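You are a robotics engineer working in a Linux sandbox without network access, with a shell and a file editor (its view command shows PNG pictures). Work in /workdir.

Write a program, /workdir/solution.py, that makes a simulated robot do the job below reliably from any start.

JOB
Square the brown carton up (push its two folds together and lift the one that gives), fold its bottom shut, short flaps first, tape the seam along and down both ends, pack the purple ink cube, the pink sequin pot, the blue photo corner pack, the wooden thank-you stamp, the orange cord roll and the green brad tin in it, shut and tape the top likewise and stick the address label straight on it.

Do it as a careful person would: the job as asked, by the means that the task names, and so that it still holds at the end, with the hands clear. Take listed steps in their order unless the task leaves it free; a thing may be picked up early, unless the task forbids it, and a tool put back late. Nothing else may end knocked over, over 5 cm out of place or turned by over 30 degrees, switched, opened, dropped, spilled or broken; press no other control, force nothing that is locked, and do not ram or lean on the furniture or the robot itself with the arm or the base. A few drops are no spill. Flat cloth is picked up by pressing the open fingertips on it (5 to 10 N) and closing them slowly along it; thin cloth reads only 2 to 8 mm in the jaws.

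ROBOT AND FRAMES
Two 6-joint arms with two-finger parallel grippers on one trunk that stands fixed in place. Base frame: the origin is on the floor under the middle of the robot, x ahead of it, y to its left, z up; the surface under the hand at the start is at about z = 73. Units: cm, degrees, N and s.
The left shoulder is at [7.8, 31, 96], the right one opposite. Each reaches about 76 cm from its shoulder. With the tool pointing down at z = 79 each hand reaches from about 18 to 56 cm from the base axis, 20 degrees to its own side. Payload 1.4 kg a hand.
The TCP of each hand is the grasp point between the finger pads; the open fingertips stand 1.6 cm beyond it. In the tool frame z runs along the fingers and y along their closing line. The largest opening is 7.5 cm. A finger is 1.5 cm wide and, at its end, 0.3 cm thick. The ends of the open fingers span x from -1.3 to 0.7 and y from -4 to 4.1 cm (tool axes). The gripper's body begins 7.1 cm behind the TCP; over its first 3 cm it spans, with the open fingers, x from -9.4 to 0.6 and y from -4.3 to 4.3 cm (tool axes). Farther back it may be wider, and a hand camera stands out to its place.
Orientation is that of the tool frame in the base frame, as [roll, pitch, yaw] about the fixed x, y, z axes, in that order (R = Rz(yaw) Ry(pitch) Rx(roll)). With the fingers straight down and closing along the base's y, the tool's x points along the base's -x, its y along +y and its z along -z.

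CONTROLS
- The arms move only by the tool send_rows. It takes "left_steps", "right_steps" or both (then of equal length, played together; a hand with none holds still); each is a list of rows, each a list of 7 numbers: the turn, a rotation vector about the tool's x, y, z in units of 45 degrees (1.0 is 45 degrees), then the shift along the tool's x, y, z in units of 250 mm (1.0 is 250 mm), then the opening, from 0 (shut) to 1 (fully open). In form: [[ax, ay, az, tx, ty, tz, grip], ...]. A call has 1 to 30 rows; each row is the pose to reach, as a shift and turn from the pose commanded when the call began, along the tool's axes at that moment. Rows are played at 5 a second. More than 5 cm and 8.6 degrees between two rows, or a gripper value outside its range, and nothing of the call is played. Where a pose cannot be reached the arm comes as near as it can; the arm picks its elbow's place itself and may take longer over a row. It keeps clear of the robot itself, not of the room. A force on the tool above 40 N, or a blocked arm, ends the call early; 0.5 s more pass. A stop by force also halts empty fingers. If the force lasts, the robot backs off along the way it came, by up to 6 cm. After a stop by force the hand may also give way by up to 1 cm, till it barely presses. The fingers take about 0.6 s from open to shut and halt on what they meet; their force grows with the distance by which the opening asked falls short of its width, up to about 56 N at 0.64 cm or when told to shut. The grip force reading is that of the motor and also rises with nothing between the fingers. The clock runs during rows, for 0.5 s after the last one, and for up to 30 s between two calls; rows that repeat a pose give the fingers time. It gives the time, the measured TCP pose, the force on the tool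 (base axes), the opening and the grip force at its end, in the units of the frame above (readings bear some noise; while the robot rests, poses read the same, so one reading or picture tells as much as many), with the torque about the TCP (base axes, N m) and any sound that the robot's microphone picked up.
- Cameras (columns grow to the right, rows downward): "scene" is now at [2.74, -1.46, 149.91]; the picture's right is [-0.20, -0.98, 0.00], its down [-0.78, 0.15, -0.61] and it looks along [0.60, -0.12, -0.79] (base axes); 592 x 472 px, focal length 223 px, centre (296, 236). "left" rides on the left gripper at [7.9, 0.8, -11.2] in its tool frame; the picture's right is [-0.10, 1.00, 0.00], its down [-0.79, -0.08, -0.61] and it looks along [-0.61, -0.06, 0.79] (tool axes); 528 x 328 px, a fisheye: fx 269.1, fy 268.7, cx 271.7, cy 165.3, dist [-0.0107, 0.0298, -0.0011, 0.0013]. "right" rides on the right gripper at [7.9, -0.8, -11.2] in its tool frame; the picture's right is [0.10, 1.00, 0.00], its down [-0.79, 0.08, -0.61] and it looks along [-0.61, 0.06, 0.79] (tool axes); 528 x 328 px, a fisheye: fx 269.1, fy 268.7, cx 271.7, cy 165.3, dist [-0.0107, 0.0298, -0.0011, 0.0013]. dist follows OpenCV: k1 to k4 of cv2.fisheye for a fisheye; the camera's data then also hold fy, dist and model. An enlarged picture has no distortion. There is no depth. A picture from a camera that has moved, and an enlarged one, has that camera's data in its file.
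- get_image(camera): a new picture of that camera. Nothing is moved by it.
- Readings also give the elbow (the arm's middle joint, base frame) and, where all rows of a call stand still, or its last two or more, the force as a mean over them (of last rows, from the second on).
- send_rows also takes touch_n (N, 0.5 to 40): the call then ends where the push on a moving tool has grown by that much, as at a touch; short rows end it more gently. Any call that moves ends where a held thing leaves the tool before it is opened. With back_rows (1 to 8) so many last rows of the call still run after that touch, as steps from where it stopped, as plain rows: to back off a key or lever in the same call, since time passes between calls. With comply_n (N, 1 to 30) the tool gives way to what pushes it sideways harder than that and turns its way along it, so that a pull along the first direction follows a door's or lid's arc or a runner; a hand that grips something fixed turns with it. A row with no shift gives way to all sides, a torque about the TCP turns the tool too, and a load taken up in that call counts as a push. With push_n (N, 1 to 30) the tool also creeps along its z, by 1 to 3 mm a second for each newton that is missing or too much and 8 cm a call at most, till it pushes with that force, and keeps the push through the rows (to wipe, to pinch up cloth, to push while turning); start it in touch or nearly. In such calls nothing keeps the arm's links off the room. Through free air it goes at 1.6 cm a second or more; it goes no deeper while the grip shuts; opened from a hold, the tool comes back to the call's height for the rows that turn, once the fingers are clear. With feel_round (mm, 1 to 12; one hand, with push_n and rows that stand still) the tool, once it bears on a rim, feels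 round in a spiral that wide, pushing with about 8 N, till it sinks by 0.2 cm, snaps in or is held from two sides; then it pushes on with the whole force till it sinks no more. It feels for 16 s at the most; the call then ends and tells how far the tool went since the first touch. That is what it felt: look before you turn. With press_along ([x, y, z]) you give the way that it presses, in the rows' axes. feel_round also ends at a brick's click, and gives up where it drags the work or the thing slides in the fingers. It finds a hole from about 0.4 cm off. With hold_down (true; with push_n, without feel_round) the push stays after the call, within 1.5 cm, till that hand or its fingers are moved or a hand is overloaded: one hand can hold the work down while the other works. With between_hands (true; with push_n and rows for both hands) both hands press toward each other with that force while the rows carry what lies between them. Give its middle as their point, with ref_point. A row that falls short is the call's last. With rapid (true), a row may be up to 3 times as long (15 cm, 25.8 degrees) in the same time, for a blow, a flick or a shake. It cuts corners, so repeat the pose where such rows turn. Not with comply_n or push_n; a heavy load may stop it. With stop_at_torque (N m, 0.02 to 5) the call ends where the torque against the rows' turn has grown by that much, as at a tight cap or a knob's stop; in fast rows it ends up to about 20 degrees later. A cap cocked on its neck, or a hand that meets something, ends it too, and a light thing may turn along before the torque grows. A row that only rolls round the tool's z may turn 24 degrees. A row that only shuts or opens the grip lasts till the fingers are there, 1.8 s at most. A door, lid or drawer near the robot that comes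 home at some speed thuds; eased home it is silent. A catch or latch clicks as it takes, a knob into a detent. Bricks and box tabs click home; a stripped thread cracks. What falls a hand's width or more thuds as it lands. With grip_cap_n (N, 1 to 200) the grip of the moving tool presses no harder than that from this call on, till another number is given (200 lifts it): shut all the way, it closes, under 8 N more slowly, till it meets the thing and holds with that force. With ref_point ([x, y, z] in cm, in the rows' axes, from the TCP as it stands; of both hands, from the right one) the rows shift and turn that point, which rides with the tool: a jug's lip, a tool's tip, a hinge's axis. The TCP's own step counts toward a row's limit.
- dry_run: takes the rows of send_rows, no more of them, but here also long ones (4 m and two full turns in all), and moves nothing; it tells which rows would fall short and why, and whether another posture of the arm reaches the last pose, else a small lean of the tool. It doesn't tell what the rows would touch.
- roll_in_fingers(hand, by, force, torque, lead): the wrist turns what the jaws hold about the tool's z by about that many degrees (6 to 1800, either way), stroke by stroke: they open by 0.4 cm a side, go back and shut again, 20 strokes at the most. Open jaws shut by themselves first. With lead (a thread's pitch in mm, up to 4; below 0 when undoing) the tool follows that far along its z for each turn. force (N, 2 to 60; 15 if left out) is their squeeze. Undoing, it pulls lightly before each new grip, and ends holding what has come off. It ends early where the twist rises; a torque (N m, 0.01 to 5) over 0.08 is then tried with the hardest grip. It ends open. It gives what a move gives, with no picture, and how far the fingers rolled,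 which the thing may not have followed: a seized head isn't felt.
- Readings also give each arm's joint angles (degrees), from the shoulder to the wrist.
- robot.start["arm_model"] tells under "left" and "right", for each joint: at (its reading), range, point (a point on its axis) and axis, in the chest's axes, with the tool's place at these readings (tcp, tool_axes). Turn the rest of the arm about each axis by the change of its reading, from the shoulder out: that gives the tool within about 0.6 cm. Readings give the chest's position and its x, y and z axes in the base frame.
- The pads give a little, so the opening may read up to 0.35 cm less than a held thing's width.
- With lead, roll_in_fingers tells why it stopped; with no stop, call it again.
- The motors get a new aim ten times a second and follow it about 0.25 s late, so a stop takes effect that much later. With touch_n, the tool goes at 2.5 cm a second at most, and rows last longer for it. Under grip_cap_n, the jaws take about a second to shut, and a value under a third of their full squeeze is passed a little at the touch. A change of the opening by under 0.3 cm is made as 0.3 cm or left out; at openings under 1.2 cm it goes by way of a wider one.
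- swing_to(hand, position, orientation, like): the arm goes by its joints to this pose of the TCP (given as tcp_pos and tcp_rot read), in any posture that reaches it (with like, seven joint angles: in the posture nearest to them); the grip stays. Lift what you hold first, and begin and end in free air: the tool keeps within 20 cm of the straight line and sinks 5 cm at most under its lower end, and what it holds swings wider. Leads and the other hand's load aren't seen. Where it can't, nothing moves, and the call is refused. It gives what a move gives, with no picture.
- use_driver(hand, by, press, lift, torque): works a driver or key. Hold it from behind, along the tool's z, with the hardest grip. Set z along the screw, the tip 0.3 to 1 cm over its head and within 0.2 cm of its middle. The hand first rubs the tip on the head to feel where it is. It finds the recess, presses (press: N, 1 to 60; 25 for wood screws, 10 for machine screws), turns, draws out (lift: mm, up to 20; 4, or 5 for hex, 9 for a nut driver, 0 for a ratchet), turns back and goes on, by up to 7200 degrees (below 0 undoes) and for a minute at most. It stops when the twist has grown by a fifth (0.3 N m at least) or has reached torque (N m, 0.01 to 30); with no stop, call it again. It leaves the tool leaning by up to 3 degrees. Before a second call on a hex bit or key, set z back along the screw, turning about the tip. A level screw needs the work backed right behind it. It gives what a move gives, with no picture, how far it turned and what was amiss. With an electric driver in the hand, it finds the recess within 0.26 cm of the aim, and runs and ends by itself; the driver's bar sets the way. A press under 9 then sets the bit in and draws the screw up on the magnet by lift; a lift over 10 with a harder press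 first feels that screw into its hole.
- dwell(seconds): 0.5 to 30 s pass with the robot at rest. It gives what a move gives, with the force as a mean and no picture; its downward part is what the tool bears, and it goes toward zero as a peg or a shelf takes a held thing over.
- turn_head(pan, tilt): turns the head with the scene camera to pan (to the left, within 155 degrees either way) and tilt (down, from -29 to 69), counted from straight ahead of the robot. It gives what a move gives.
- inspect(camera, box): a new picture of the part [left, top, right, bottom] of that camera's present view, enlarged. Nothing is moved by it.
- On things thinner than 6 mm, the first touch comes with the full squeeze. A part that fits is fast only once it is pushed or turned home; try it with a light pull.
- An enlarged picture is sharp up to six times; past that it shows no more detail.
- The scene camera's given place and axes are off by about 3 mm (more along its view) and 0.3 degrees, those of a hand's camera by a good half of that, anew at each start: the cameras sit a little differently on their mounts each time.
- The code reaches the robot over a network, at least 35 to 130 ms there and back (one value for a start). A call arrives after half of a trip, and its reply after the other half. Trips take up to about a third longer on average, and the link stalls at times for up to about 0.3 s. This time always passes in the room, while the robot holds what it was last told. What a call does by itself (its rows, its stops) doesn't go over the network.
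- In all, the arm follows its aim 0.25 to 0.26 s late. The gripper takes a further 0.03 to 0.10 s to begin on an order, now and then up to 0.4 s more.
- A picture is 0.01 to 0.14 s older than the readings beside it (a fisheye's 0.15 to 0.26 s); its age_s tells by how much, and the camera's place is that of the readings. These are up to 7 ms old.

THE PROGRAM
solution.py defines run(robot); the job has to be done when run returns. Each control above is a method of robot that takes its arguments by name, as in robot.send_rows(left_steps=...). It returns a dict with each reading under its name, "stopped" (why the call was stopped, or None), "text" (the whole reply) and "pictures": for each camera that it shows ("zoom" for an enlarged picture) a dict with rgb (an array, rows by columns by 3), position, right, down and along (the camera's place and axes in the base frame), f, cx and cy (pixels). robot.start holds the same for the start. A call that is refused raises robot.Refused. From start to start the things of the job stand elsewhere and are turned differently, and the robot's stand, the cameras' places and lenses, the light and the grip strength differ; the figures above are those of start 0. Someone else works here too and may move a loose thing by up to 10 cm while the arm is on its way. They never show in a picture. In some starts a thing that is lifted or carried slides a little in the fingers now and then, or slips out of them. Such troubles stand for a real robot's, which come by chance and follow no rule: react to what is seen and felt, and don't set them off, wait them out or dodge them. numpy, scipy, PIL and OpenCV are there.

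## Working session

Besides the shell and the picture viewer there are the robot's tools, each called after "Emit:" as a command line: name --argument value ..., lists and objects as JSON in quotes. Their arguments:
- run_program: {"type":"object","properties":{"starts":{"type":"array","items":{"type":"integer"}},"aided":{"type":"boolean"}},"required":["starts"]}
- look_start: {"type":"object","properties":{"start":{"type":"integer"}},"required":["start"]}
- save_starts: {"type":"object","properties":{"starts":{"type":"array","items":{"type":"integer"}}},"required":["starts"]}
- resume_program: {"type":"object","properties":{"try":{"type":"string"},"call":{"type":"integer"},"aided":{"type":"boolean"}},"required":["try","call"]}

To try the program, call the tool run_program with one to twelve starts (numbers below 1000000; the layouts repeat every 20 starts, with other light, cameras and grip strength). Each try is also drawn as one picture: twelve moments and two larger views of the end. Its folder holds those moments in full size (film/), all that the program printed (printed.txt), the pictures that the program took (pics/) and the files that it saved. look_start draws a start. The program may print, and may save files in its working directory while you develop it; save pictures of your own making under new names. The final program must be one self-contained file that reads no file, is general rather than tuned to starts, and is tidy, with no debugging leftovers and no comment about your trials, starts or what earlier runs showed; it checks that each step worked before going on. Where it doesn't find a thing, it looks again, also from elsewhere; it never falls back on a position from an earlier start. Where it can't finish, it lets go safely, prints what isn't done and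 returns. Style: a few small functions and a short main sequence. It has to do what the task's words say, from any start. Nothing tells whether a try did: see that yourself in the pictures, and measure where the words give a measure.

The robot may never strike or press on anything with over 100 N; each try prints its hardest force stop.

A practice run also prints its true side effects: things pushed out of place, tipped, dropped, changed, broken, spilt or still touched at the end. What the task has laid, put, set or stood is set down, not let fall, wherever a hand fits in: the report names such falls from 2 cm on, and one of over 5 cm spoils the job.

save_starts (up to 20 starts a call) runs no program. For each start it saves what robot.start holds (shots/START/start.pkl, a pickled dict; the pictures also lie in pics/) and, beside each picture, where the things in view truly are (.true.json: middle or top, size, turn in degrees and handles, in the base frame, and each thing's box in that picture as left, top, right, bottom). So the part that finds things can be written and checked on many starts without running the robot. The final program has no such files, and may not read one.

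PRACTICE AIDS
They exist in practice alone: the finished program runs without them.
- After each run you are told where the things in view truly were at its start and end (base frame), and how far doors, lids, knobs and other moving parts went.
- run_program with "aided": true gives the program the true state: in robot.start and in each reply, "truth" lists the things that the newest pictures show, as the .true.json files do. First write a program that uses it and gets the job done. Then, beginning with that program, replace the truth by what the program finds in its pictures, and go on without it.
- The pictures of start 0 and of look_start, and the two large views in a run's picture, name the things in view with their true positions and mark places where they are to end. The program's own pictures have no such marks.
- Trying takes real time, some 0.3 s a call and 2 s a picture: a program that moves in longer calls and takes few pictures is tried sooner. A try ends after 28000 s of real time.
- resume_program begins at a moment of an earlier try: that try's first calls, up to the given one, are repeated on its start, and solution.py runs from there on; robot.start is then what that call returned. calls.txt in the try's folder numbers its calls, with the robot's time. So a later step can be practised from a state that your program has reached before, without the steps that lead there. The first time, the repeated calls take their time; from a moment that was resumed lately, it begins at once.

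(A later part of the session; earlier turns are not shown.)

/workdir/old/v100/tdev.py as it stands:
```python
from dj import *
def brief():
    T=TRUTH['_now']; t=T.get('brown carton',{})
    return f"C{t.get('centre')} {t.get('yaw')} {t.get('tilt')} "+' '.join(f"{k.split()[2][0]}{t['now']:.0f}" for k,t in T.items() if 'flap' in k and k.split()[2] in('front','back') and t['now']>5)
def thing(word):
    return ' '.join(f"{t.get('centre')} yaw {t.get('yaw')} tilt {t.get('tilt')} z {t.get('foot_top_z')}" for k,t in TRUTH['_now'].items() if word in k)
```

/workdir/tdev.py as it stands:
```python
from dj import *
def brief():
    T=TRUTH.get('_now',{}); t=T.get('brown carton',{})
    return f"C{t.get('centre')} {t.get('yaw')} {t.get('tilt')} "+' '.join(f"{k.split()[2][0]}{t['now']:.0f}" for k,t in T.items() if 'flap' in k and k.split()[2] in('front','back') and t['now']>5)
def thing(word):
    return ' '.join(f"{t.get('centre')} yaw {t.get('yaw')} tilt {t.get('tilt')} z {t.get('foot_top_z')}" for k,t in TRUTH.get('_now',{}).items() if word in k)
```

```bash
cd /workdir; ls; wc -l *.py | tail -50; cat mk.sh; cat t4.py
```

```text
aid.py
b1.py
b2.py
b3.py
b4.py
box.py
c1.py
c2.py
cal.py
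cam.py
core.py
dj.py
ed.py
g1.py
h4.py
items.py
job.py
k1.py
k2.py
k3.py
k4.py
k5.py
k6.py
k7.py
k8.py
k9.py
label.py
last.sh
lb1.py
main.py
mk.sh
mont.py
off.py
offplan.py
old
pics
pk1.py
rooms
runs
s2.py
see.py
shots
solution.py
start0
t0.py
t1.py
t2.py
t3.py
t4.py
t5.py
t6.py
t7.py
tape.py
tdev.py
v2.py
v3.py
v4.py
v5.py
v6.py
v7.py
v8.py
     9 b4.py
   184 box.py
     9 c1.py
    22 c2.py
   107 cal.py
    51 cam.py
   324 core.py
    29 dj.py
     4 ed.py
    24 g1.py
    27 h4.py
   205 items.py
   366 job.py
    21 k1.py
    38 k2.py
    23 k3.py
    16 k4.py
    15 k5.py
    10 k6.py
    12 k7.py
    13 k8.py
     8 k9.py
   106 label.py
    15 lb1.py
   134 main.py
    12 mont.py
    98 off.py
    23 offplan.py
    20 pk1.py
     6 s2.py
   151 see.py
  1964 solution.py
     1 t0.py
     6 t1.py
     7 t2.py
     7 t3.py
     9 t4.py
    24 t5.py
    21 t6.py
    21 t7.py
   247 tape.py
     6 tdev.py
    21 v2.py
    21 v3.py
    20 v4.py
    31 v5.py
    18 v6.py
    14 v7.py
    18 v8.py
  4659 total
#!/bin/bash
cat core.py aid.py cam.py see.py box.py job.py tape.py items.py label.py cal.py main.py dj.py tdev.py "$@" | grep -v '^from \(base\|dev\|col\|core\|aid\|cam\|see\|job\|box\|tape\|items\|label\|cal\|main\|tdev\|dj\) import' > /workdir/solution.py; cd /workdir; python3 -c "import solution"
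from tdev import *
import traceback
_run=run
def run(robot):
    try: _run(robot)
    except Exception as e:
        note(traceback.format_exc()); print('CRASH',STAGE[0],CALLS[0],repr(e))
    pickle.dump(AIMS,open('aims.pkl','wb'))
    print('calls',CALLS[0],'wall',round(time.time()-T0),'cpu',round(time.process_time()))
```

```bash
cd /workdir; cat core.py aid.py cam.py
```

```text
import collections
import contextlib
import itertools

import cv2
import numpy as np
from scipy import ndimage, optimize
from scipy.spatial.transform import Rotation

X, Y, Z = np.eye(3)
TABLE = 73.0
HANDS = ("left", "right")
SIDE = {"left": 1, "right": -1}


class Failed(Exception):
    """A step of the job did not work."""


# ---------------------------------------------------------------- geometry

def vec(*values):
    return np.array(values, float)


def unit(v):
    return v / np.linalg.norm(v, axis=-1, keepdims=True)


def rot(axis, degrees):
    return Rotation.from_rotvec(np.multiply.outer(np.radians(degrees), axis)).as_matrix()


def turn_between(a, b):
    return np.degrees(Rotation.from_matrix(a.T @ b).magnitude())


def sin(degrees):
    return np.sin(np.radians(degrees))


def cos(degrees):
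    return np.cos(np.radians(degrees))


def heading(v):
    return np.degrees(np.arctan2(v[..., 1], v[..., 0]))


def wrap(degrees, period=360):
    return (degrees + period / 2) % period - period / 2


DOWN = rot(Y, 180)


def tool(yaw=0, lean=0, pitch=0, roll=0):
    """Fingers down, rolled, their tips pitched ahead and leant to the left, all turned by yaw."""
    return rot(Z, yaw) @ rot(X, lean) @ rot(Y, -pitch) @ DOWN @ rot(Z, roll)


# ---------------------------------------------------------------- the arms' model

LIMITS = vec((-148, 173), (-88, 118), (2, 175), (-88, 88), (2, 178), (-118, 118))
STIFFNESS = vec(250, 250, 250, 12.5, 12.5, 10)
UPPER_ARM, FOREARM, WRIST_LINK, WRIST = 26.4, 25.224, 7.4, vec(-4.4, 0, -16.63)
TRIM = {hand: np.zeros(9) for hand in HANDS}  # what each arm's readings lack: six joint angles and a shift
AS_READ = np.zeros(9)
PARK = {"left": vec(-10, -35, 120, 75, 90, 0), "right": vec(-65, -20, 110, 70, 90, 0)}


def forward(hand, q, trim=None):
    """Tool position and axes, and points along the arm, for arrays of joint angles."""
    s, trim = -SIDE[hand], TRIM[hand] if trim is None else trim
    q1, q2, q3, q4, q5, q6 = np.moveaxis((q + trim[:6])[..., None], -2, 0)
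    out, across = cos(q1) * X + sin(s * q1) * Y, cos(q1) * Y - sin(s * q1) * X

    def rising(angle):
        return cos(angle) * out + sin(angle) * Z

    shoulder = vec(6, -30 * s, 96) + trim[6:] + 2 * out
    elbow = shoulder + UPPER_ARM * rising(90 - q2)
    joint = elbow + FOREARM * rising(103.76 - q2 - q3)
    link, up = rising(90 - q2 - q3 - q4), rising(180 - q2 - q3 - q4)
    wrist = joint + WRIST_LINK * link
    z = sin(q5) * link + s * cos(q5) * across
    x = np.cross(up, z) * sin(s * q6) - up * cos(q6)
    axes = np.stack([x, np.cross(z, x), z], -1)
    back = elbow + 5 * rising(180 - q2 - q3)
    arm = [wrist, wrist + 5.5 * up, joint, (joint + wrist + 5 * up) / 2, (elbow + back) / 2]
    arm += [joint + (back - joint) * t for t in (.25, .5, .75)]
    return wrist - axes @ WRIST, axes, np.stack(arm, -2)


def inverse(hand, p, axes, trim=None):
    """Joint angles for arrays of tool poses, and the degrees left to the nearest limit."""
    s, trim = -SIDE[hand], TRIM[hand] if trim is None else trim
    w = p + axes @ WRIST - vec(6, -30 * s, 96) - trim[6:]
    out = unit(w * (1, 1, 0))
    x, y, z = np.moveaxis(axes, -1, 0)
    pitch = np.degrees(np.arctan2(-z[..., 2], (z * out).sum(-1)))
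    up = sin(pitch)[..., None] * out + cos(pitch)[..., None] * Z
    r = (w * out).sum(-1) - 2 - WRIST_LINK * cos(pitch)
    h = w[..., 2] + WRIST_LINK * sin(pitch)
    d = np.hypot(r, h)
    bend = np.arccos(np.clip((d * d + UPPER_ARM ** 2 - FOREARM ** 2) / (2 * d * UPPER_ARM), -1, 1))
    q2 = 90 - np.degrees(np.arctan2(h, r) + bend)
    q3 = 103.76 - q2 - np.degrees(np.arctan2(h - UPPER_ARM * cos(q2), r - UPPER_ARM * sin(q2)))
    q5 = np.degrees(np.arccos(np.clip(s * (z * np.cross(Z, out)).sum(-1), -1, 1)))
    q6 = np.degrees(np.arctan2(s * (y * up).sum(-1), -(x * up).sum(-1)))
    q = np.stack([s * heading(w), q2, q3, wrap(pitch - q2 - q3 + 90), q5, q6], -1) - trim[:6]
    margin = np.minimum(q - LIMITS[:, 0], LIMITS[:, 1] - q).min(-1)
    return q, np.minimum(margin, (51.2 - d) * 10)


def retrimmed(hand, pose, old, new):
    """A tool pose that holds for the old trim, as it is for the new one."""
    q = inverse(hand, *pose[:2], old)[0]
    before, after = forward(hand, q, old), forward(hand, q, new)
    return pose[0] + after[0] - before[0], after[1] @ before[1].T @ pose[1]


def braced(hand, p, axes, *loads):
    """The pose to command so that the soft arm stays at (p, axes) while it exerts (force, tool point) loads."""
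    q = inverse(hand, p, axes)[0]
    places, frames, _ = forward(hand, q + np.degrees(1e-4) * np.eye(6))
    torque = sum((places + frames @ at - p - axes @ at) @ force for force, at in loads) * 100
    return forward(hand, np.clip(q + np.degrees(torque / STIFFNESS), LIMITS[:, 0] + .5, LIMITS[:, 1] - .5))[:2]


def balls(hand, q, grip, extra=()):
    """The arm and the hand, without the fingertips, as balls: their middles and radii."""
    p, axes, arm = forward(hand, q)
    parts = [(-4.4, 0, -10, 3.1), (-4.4, 0, -13, 3.1), (-8.2, 0, -9.3, 1.7), (8, 0, -11.7, 2), (3.5, 0, -11.7, 1)]
    parts += [(x, y, -7, 1.3) for x in (-8.4, -4.4, -.6) for y in (-3.1, 0, 3.1)]
    for s, (x, z, radius) in itertools.product((1, -1), ((-8.3, -5.8, 1.3), (-.7, -5.8, 1.3), (-4.6, -3.6, .9), (-.4, -3.3, .9))):
        parts.append((x, s * (grip * 3.75 + radius), z, radius))
    parts = np.array(parts + list(extra))
    middles = p[..., None, :] + np.einsum("...ij,kj->...ki", axes, parts[:, :3])
    return np.concatenate([middles, arm], -2), np.concatenate([parts[:, 3], (3.3, 4.2, 4.5, 4, 6, 4, 4.2, 4.5)])


def block(middle, half, axes=np.eye(3), rounding=0.0):
    return np.asarray(middle, float), np.asarray(half, float), axes, rounding


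BODY = [block((0, 0, 83.5), (17.2, 45, 5)), block((0, 0, 120), (0, 0, 40), rounding=3.5),
        block((6, 30, 92), (0, 0, 5), rounding=6), block((6, -30, 92), (0, 0, 5), rounding=6)]


def arm_blocks(hand, poses, extra=(), spare=3.0):
    """The room that an arm claims from the other one in these poses."""
    return [block(middle, (0, 0, 0), rounding=radius + spare) for pose in poses
            for middle, radius in zip(*balls(hand, inverse(hand, *pose)[0], .4, extra))]


def clearance(middles, radii, blocks):
    """The least gap between the balls and the blocks."""
    points, gap = np.array(middles.reshape(-1, 3).T, np.float32, order="C"), np.inf
    for middle, half, axes, rounding in blocks:
        d = np.abs(np.float32(axes.T) @ points - np.float32(middle @ axes)[:, None]) - np.float32(half)[:, None]
        gap = np.minimum(gap, np.sqrt((np.maximum(d, 0) ** 2).sum(0)) + np.minimum(d.max(0), 0) - np.float32(rounding))
    return (gap.reshape(middles.shape[:-1]) - radii).min(-1)


def hardship(hand, paths, grip, blocks, extra=(), room=1.5):
    """For each list of poses, how near it comes to the joints' limits or to the blocks: 0 if not at all."""
    q, margin = inverse(hand, *(np.array([[pose[i] for pose in path] for path in paths]) for i in (0, 1)))
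    margin, gap = margin.min(-1), clearance(*balls(hand, q, grip, extra), blocks).min(-1)
    LAST["margin"], LAST["gap"] = margin, gap
    return (np.maximum(0, 15 - margin) * 2 + np.maximum(0, 4 - margin) * 50
            + np.maximum(0, room - gap) * 30 + np.maximum(0, .4 - gap) * 200)


def easiest(hand, options, poses, grip, blocks, cost=lambda *option: 0, extra=(), room=1.5):
    """Of all combinations of options, the one whose poses(...) keep best within reach and clear of the blocks."""
    options = list(itertools.product(*options))
    scores = hardship(hand, [poses(*option) for option in options], grip, blocks, extra, room)
    best = int(np.argmin(scores + [cost(*option) for option in options]))
    note("easiest", hand, options[best], "margin", LAST["margin"][best].round(), "gap", LAST["gap"][best].round(1))
    return options[best]


def free_way(hand, start, goal, grip, blocks, extra, seed):
    """Joint angles from start to goal, by way of the posture that keeps the way short and clear."""
    extra = list(extra) + [(-.3, s * grip * 3.75, .6, 1.2) for s in (1, -1)]
    random = np.random.default_rng(seed)
    vias = start + (goal - start) * random.uniform(.1, .9, (240, 1))
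    vias += random.normal(size=(240, 6)) * (25, 30, 30, 25, 15, 15) * np.linspace(0, 1.3, 240)[:, None]
    vias = np.clip(vias, LIMITS[:, 0] + (0, 30, 25, 3, 10, 3), LIMITS[:, 1] - (0, 0, 20, 3, 10, 3))[:, None]
    t = np.linspace(0, 1, 13)[1:, None]
    ways = np.concatenate([start + (vias - start) * t, vias + (goal - vias) * t], 1)
    middles, radii = balls(hand, ways, grip, extra)
    length = np.linalg.norm(np.diff(middles[..., [0, -9], :], axis=1), axis=-1).sum((1, 2))
    lack = np.maximum(0, 4 - clearance(middles, radii, blocks))
    cramped = np.maximum(0, 24 - np.linalg.norm(middles[..., -8, :2] - (6, 30 * SIDE[hand]), axis=-1)).max(1)
    cramped += np.maximum(0, 3 - inverse(hand, *forward(hand, ways)[:2])[1]).max(1)
    best = int(np.argmin(length / 2 + (lack ** 2).sum(1) * 3 + lack.max(1) * 30 + cramped * 10))
    if lack[best].max() > 3: note("TIGHT way", hand, 4 - lack[best].max(), lack[best].argmax())
    return ways[best]


# ---------------------------------------------------------------- moving

class Arms:
    """The robot, with the pose and the grip that each hand was last told."""

    def __init__(self, robot):
        self.robot, self.reading = robot, robot.start
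        self.aim = {hand: self.pose(hand) for hand in HANDS}
        self.grip = {hand: min(1.0, self.opening(hand) / 7.5) for hand in HANDS}
        self.load = dict.fromkeys(HANDS, ())

    def call(self, name, **arguments):
        try:
            reply = getattr(self.robot, name)(**arguments)
        except self.robot.Refused as refusal:
            raise Failed(f"the robot refused a call: {refusal}")
        if "left_tcp_pos" in reply:
            self.reading = reply
        return reply

    def read_pose(self, hand):
        axes = Rotation.from_euler("xyz", self.reading[hand + "_tcp_rot"], degrees=True).as_matrix()
        return np.array(self.reading[hand + "_tcp_pos"], float), axes

    def pose(self, hand):
        return retrimmed(hand, self.read_pose(hand), AS_READ, TRIM[hand])

    def point(self, hand, at):
        p, axes = self.pose(hand)
        return p + axes @ at

    def force(self, hand):
        return np.array(self.reading[hand + "_contact_force"], float)

    def opening(self, hand):
        return self.reading[hand + "_opening"]

    def holds(self, hand):
        return self.grip[hand] == 0 and self.opening(hand) > 1.7

    def heard(self, sound):
        return sum(line.count(sound) for line in self.reading["text"].splitlines() if line.startswith("heard"))

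    def play(self, paths, step=3.0, turn=7.0, **options):
        """Take the hands together through their lists of poses (position, axes[, grip]); False if stopped."""
        count = max(len(path) for path in paths.values())
        rows = {hand: [(*self.aim[hand], self.grip[hand])] for hand in paths}
        for i in range(count):
            legs = {hand: (rows[hand][-1], path[min(i, len(path) - 1)]) for hand, path in paths.items()}
            parts = max(max(np.linalg.norm(b[0] - a[0]) / step, turn_between(a[1], b[1]) / turn) for a, b in legs.values())
            parts = max(1, int(np.ceil(parts)))
            for hand, (a, b) in legs.items():
                swing = Rotation.from_matrix(a[1].T @ b[1]).as_rotvec()
                for t in np.arange(1, parts + 1) / parts:
                    axes = a[1] @ Rotation.from_rotvec(swing * t).as_matrix()
                    rows[hand].append((a[0] + (b[0] - a[0]) * t, axes, b[2] if len(b) > 2 else a[2]))
        check_rows(rows)
        for first in range(1, len(next(iter(rows.values()))), 30):
            steps = {}
            for hand in paths:
                chunk = rows[hand][first - 1:first + 30]
                (p0, axes0, _), *told = [(*retrimmed(hand, row, TRIM[hand], AS_READ), row[2]) for row in chunk]
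                steps[hand + "_steps"] = [
                    [*(Rotation.from_matrix(axes0.T @ axes).as_rotvec(degrees=True) / 45).tolist(),
                     *(axes0.T @ (p - p0) / 25).tolist(), float(grip)] for p, axes, grip in told]
                self.aim[hand], self.grip[hand] = chunk[-1][:2], chunk[-1][2]
            reply = self.call("send_rows", **steps, **options)
            if reply["stopped"] or "out of reach" in reply["text"]:
                note("STOPPED", reply["stopped"] or re.findall(".*out of reach.*", reply["text"]))
                before, self.aim = self.aim, {hand: self.pose(hand) for hand in HANDS}
                for hand in set(HANDS) - set(paths):
                    if np.linalg.norm(before[hand][0] - self.aim[hand][0]) > 1:
                        self.play({hand: [before[hand]]}, 1)
                return False
        return True

    def shift(self, step=3.0, **given):
        shifts = {hand: given.pop(hand) for hand in HANDS if hand in given}
        return self.play({hand: [(self.aim[hand][0] + by, self.aim[hand][1])] for hand, by in shifts.items()}, step, **given)

    def jaws(self, **grips):
        return self.play({hand: [(*self.aim[hand], grip)] * 3 for hand, grip in grips.items()})

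    def travel(self, hand, goal, grip, blocks):
        """Bring a hand through free air, round the blocks and the other arm, to its goal pose."""
        other, = set(HANDS) - {hand}
        if inverse(hand, *goal)[1] < -4:
            raise Failed(f"the {hand} hand does not reach there")
        blocks = blocks + arm_blocks(other, [self.pose(other)], self.load[other])
        for seed in range(3):
            ends = inverse(hand, *self.aim[hand])[0], inverse(hand, *goal)[0]
            way = free_way(hand, *ends, max(grip, self.grip[hand]), blocks, self.load[hand], seed)
            if self.play({hand: [(*pose, grip) for pose in zip(*forward(hand, way)[:2])]}, 4.3, 7.4):
                return
        raise Failed("an arm does not get through")

    def settle(self, goals, tolerance=.12):
        """Correct the commands for sag and friction until the hands read as at their goals (position, axes)."""
        for _ in range(3):
            errors = {hand: goal[0] - self.pose(hand)[0] for hand, goal in goals.items()}
            errors = {hand: error for hand, error in errors.items() if np.linalg.norm(error) > tolerance}
            if errors:
                self.shift(**{hand: np.clip(error * .8, -1, 1) for hand, error in errors.items()})

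    def track(self, goals, at, offsets):
        """Move to the goals plus the offsets, and add to these what the tools' points `at` still fall short."""
        moved = self.play({hand: [(p + offsets[hand], axes)] for hand, (p, axes) in goals.items()}, 1.5)
        for hand, (p, axes) in goals.items():
            offsets[hand] = offsets[hand] + np.clip(.8 * (p + axes @ at[hand] - self.point(hand, at[hand])), -.8, .8)
        return moved

    def touch_down(self, hand, at, reach=3.0):
        """Lower the hand until the tool's point `at` no longer follows; the height that it then reads."""
        start, free = self.point(hand, at)[2], self.force(hand)[2]
        for depth in np.arange(.3, reach, .3):
            before = self.point(hand, at)[2]
            self.shift(**{hand: -.3 * Z})
            height, push = self.point(hand, at)[2], self.force(hand)[2] - free
            note("touch", hand[0], round(depth, 1), round(before - height, 2), round(height, 2), self.force(hand))
            if push > 7 or push > 2.5 and before - height < .1 and height > start - depth + .2:
                return height
        raise Failed("a hand did not find the surface under it")
from core import *
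import glob, os, re, json, pickle, time
T0=time.time(); SPENT={}
np.set_printoptions(precision=2, suppress=True, linewidth=170)
CALLS=[0]
def note(*a):
    with open('log.txt','a') as f: print(f'[{CALLS[0]}]', *[(np.round(x,1) if isinstance(x,(float,np.ndarray)) else x) for x in a],file=f)
def check_rows(rows):
    for h,r in rows.items():
        q,m=inverse(h,np.array([x[0] for x in r]),np.array([x[1] for x in r]))
        if m[1:].min()<.4: note('REACH',h,m.argmin(),len(m),r[m.argmin()][0],q[m.argmin()].round())
_call=Arms.call
TRUTH={}
AIMS={}; LAST={}
def _c(self,name,**k):
    t=time.time(); r=_call(self,name,**k); CALLS[0]+=1; SPENT[name]=SPENT.get(name,0)+time.time()-t
    if r.get('stopped') or 'out of reach' in r.get('text',''): AIMS[CALLS[0]]=({h:self.pose(h) for h in HANDS},dict(self.grip))
    else: AIMS[CALLS[0]]=(dict(self.aim),dict(self.grip))
    j=LAST.get('job')
    if j and hasattr(j,'carton'): c=j.carton; AIMS[CALLS[0]]+=(pickle.dumps(((*c.foot[:2],c.yaw,c.stance,c.flaps,c.skew),j.room.__dict__,self.load,{k:v for k,v in j.__dict__.items() if k not in('arms','eye','room','carton')})),dict(TRIM))
    if j and hasattr(j,'carton') and not os.path.exists('whole.pkl'): pickle.dump(j.eye.whole,open('whole.pkl','wb'))
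    if name!='send_rows' or CALLS[0]%5==0: pickle.dump(AIMS,open('aims.pkl','wb'))
    snd=[l for l in r.get('text','').splitlines() if l.startswith('heard') and 'rip' not in l]
    if snd: note('SOUND',*snd)
    if r.get('truth'): TRUTH.update({t['name']:t for t in r['truth']}); TRUTH['_now']={t['name']:t for t in r['truth']}
    return r
Arms.call=_c
def start_no(): return int(re.findall(r'start(\d+)',os.getcwd())[-1])
def state(tag=''):
    s=[]
    for k,t in TRUTH.get('_now',{}).items():
        if 'carton' in k:
            n=''.join(w[0] for w in k.split()[2:]) or 'C'
            if n=='i': pass
            elif 'now' in t:
                if abs(t['now'])>1.5 and n not in('bw','rw','lw'): s.append(f"{n}={t['now']:.0f}")
            else: s.append(f"C{t['centre']} yaw{t['yaw']:.0f} tilt{t['tilt']}")
    note(tag,' '.join(s),'w',wall_angle())
def show(arms,tag,*hands,at=np.zeros(3)):
    for h in hands or HANDS:
        p,R=arms.pose(h); pc,Rc=arms.aim[h]
        note(tag,h[0],arms.point(h,at),'err',p-pc,'rerr',Rotation.from_matrix(R@Rc.T).as_rotvec(degrees=True),'F',arms.force(h),'o',arms.opening(h))
def wall_angle():
    T=TRUTH.get('_now',{})
    for k in ('left','right'):
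        if f'brown carton {k} wall' in T: return T[f'brown carton {k} wall']['now']
    return 180-T['brown carton back wall']['now'] if 'brown carton back wall' in T else 90.0
def extra(r):
    return [l for l in r['text'].split('\n') if not re.match(r'(time_s|left|right|chest|head pan|truth|stops so|\s*$|\s*[\[{])',l)]
def true_gun(t,guess):
    c,h=vec(*t['centre']),vec(*t['handles'][0])
    def res(v):
        R=Rotation.from_rotvec(v).as_matrix()@guess
        return np.r_[(R@vec(-9.2,-1.7,0)-(h-c))*10,wrap(heading(R@X)-t['yaw'])*np.linalg.norm(R[:2,0])*2,np.degrees(np.arccos(R[2,2]))-t['tilt'],v*3]
    R=Rotation.from_rotvec(optimize.least_squares(res,np.zeros(3)).x).as_matrix()@guess
    return c-R@vec(0,0,2.9),R
STAGE=['']
def stage(name): STAGE[0]=name; note(f'==== {name} wall {time.time()-T0:.0f} cpu {time.process_time():.0f}')
from core import *


# ---------------------------------------------------------------- cameras

def project(picture, points):
    """Pixels (column, row) of points."""
    d = points - picture["position"]
    across, ahead = np.stack([d @ picture["right"], d @ picture["down"]], -1), (d @ picture["along"])[..., None]
    if "dist" not in picture:
        return vec(picture["cx"], picture["cy"]) + picture["f"] * across / ahead
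    angle = np.arctan2(np.linalg.norm(across, axis=-1, keepdims=True), ahead)
    radius = angle * np.polyval([*picture["dist"][::-1], 1], angle ** 2)
    return vec(picture["cx"], picture["cy"]) + unit(across) * radius * (picture["f"], picture["fy"])


def carried(picture, old, new):
    """The picture with its camera taken along from an old pose of the hand to a new one."""
    turn = new[1] @ old[1].T
    return dict(picture, position=new[0] + turn @ (picture["position"] - old[0]),
                **{axis: turn @ picture[axis] for axis in ("right", "down", "along")})


def at_height(picture, pixels, z):
    """The points at height z that these pixels show."""
    across = (pixels - vec(picture["cx"], picture["cy"])) / picture["f"]
    rays = across @ np.array([picture["right"], picture["down"]]) + picture["along"]
    return picture["position"] + rays * (z - picture["position"][2]) / rays[..., 2:]


def corners(middle, half, axes=np.eye(3)):
    return middle + (np.array(list(itertools.product((-1, 1), repeat=3))) * half) @ axes.T


class Eye:
    """The head camera, aimed at the table."""

    def __init__(self, arms, pan, tilt):
        self.arms = arms
        arms.call("turn_head", pan=pan, tilt=tilt)
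        self.whole = arms.call("get_image", camera="scene")["pictures"]["scene"]

    def look(self, points):
        """An enlarged picture that holds these points."""
        size = vec(*self.whole["rgb"].shape[1::-1])
        pixels = project(self.whole, points)
        low, high = pixels.min(0), pixels.max(0)
        half = size * np.clip(((high - low) / size).max(), 1 / 6, 1) / 2
        middle = np.clip((low + high) / 2, half, size - half)
        box = np.concatenate([middle - half, middle + half]).round().astype(int).tolist()
        return self.arms.call("inspect", camera="scene", box=box)["pictures"]["zoom"]
```

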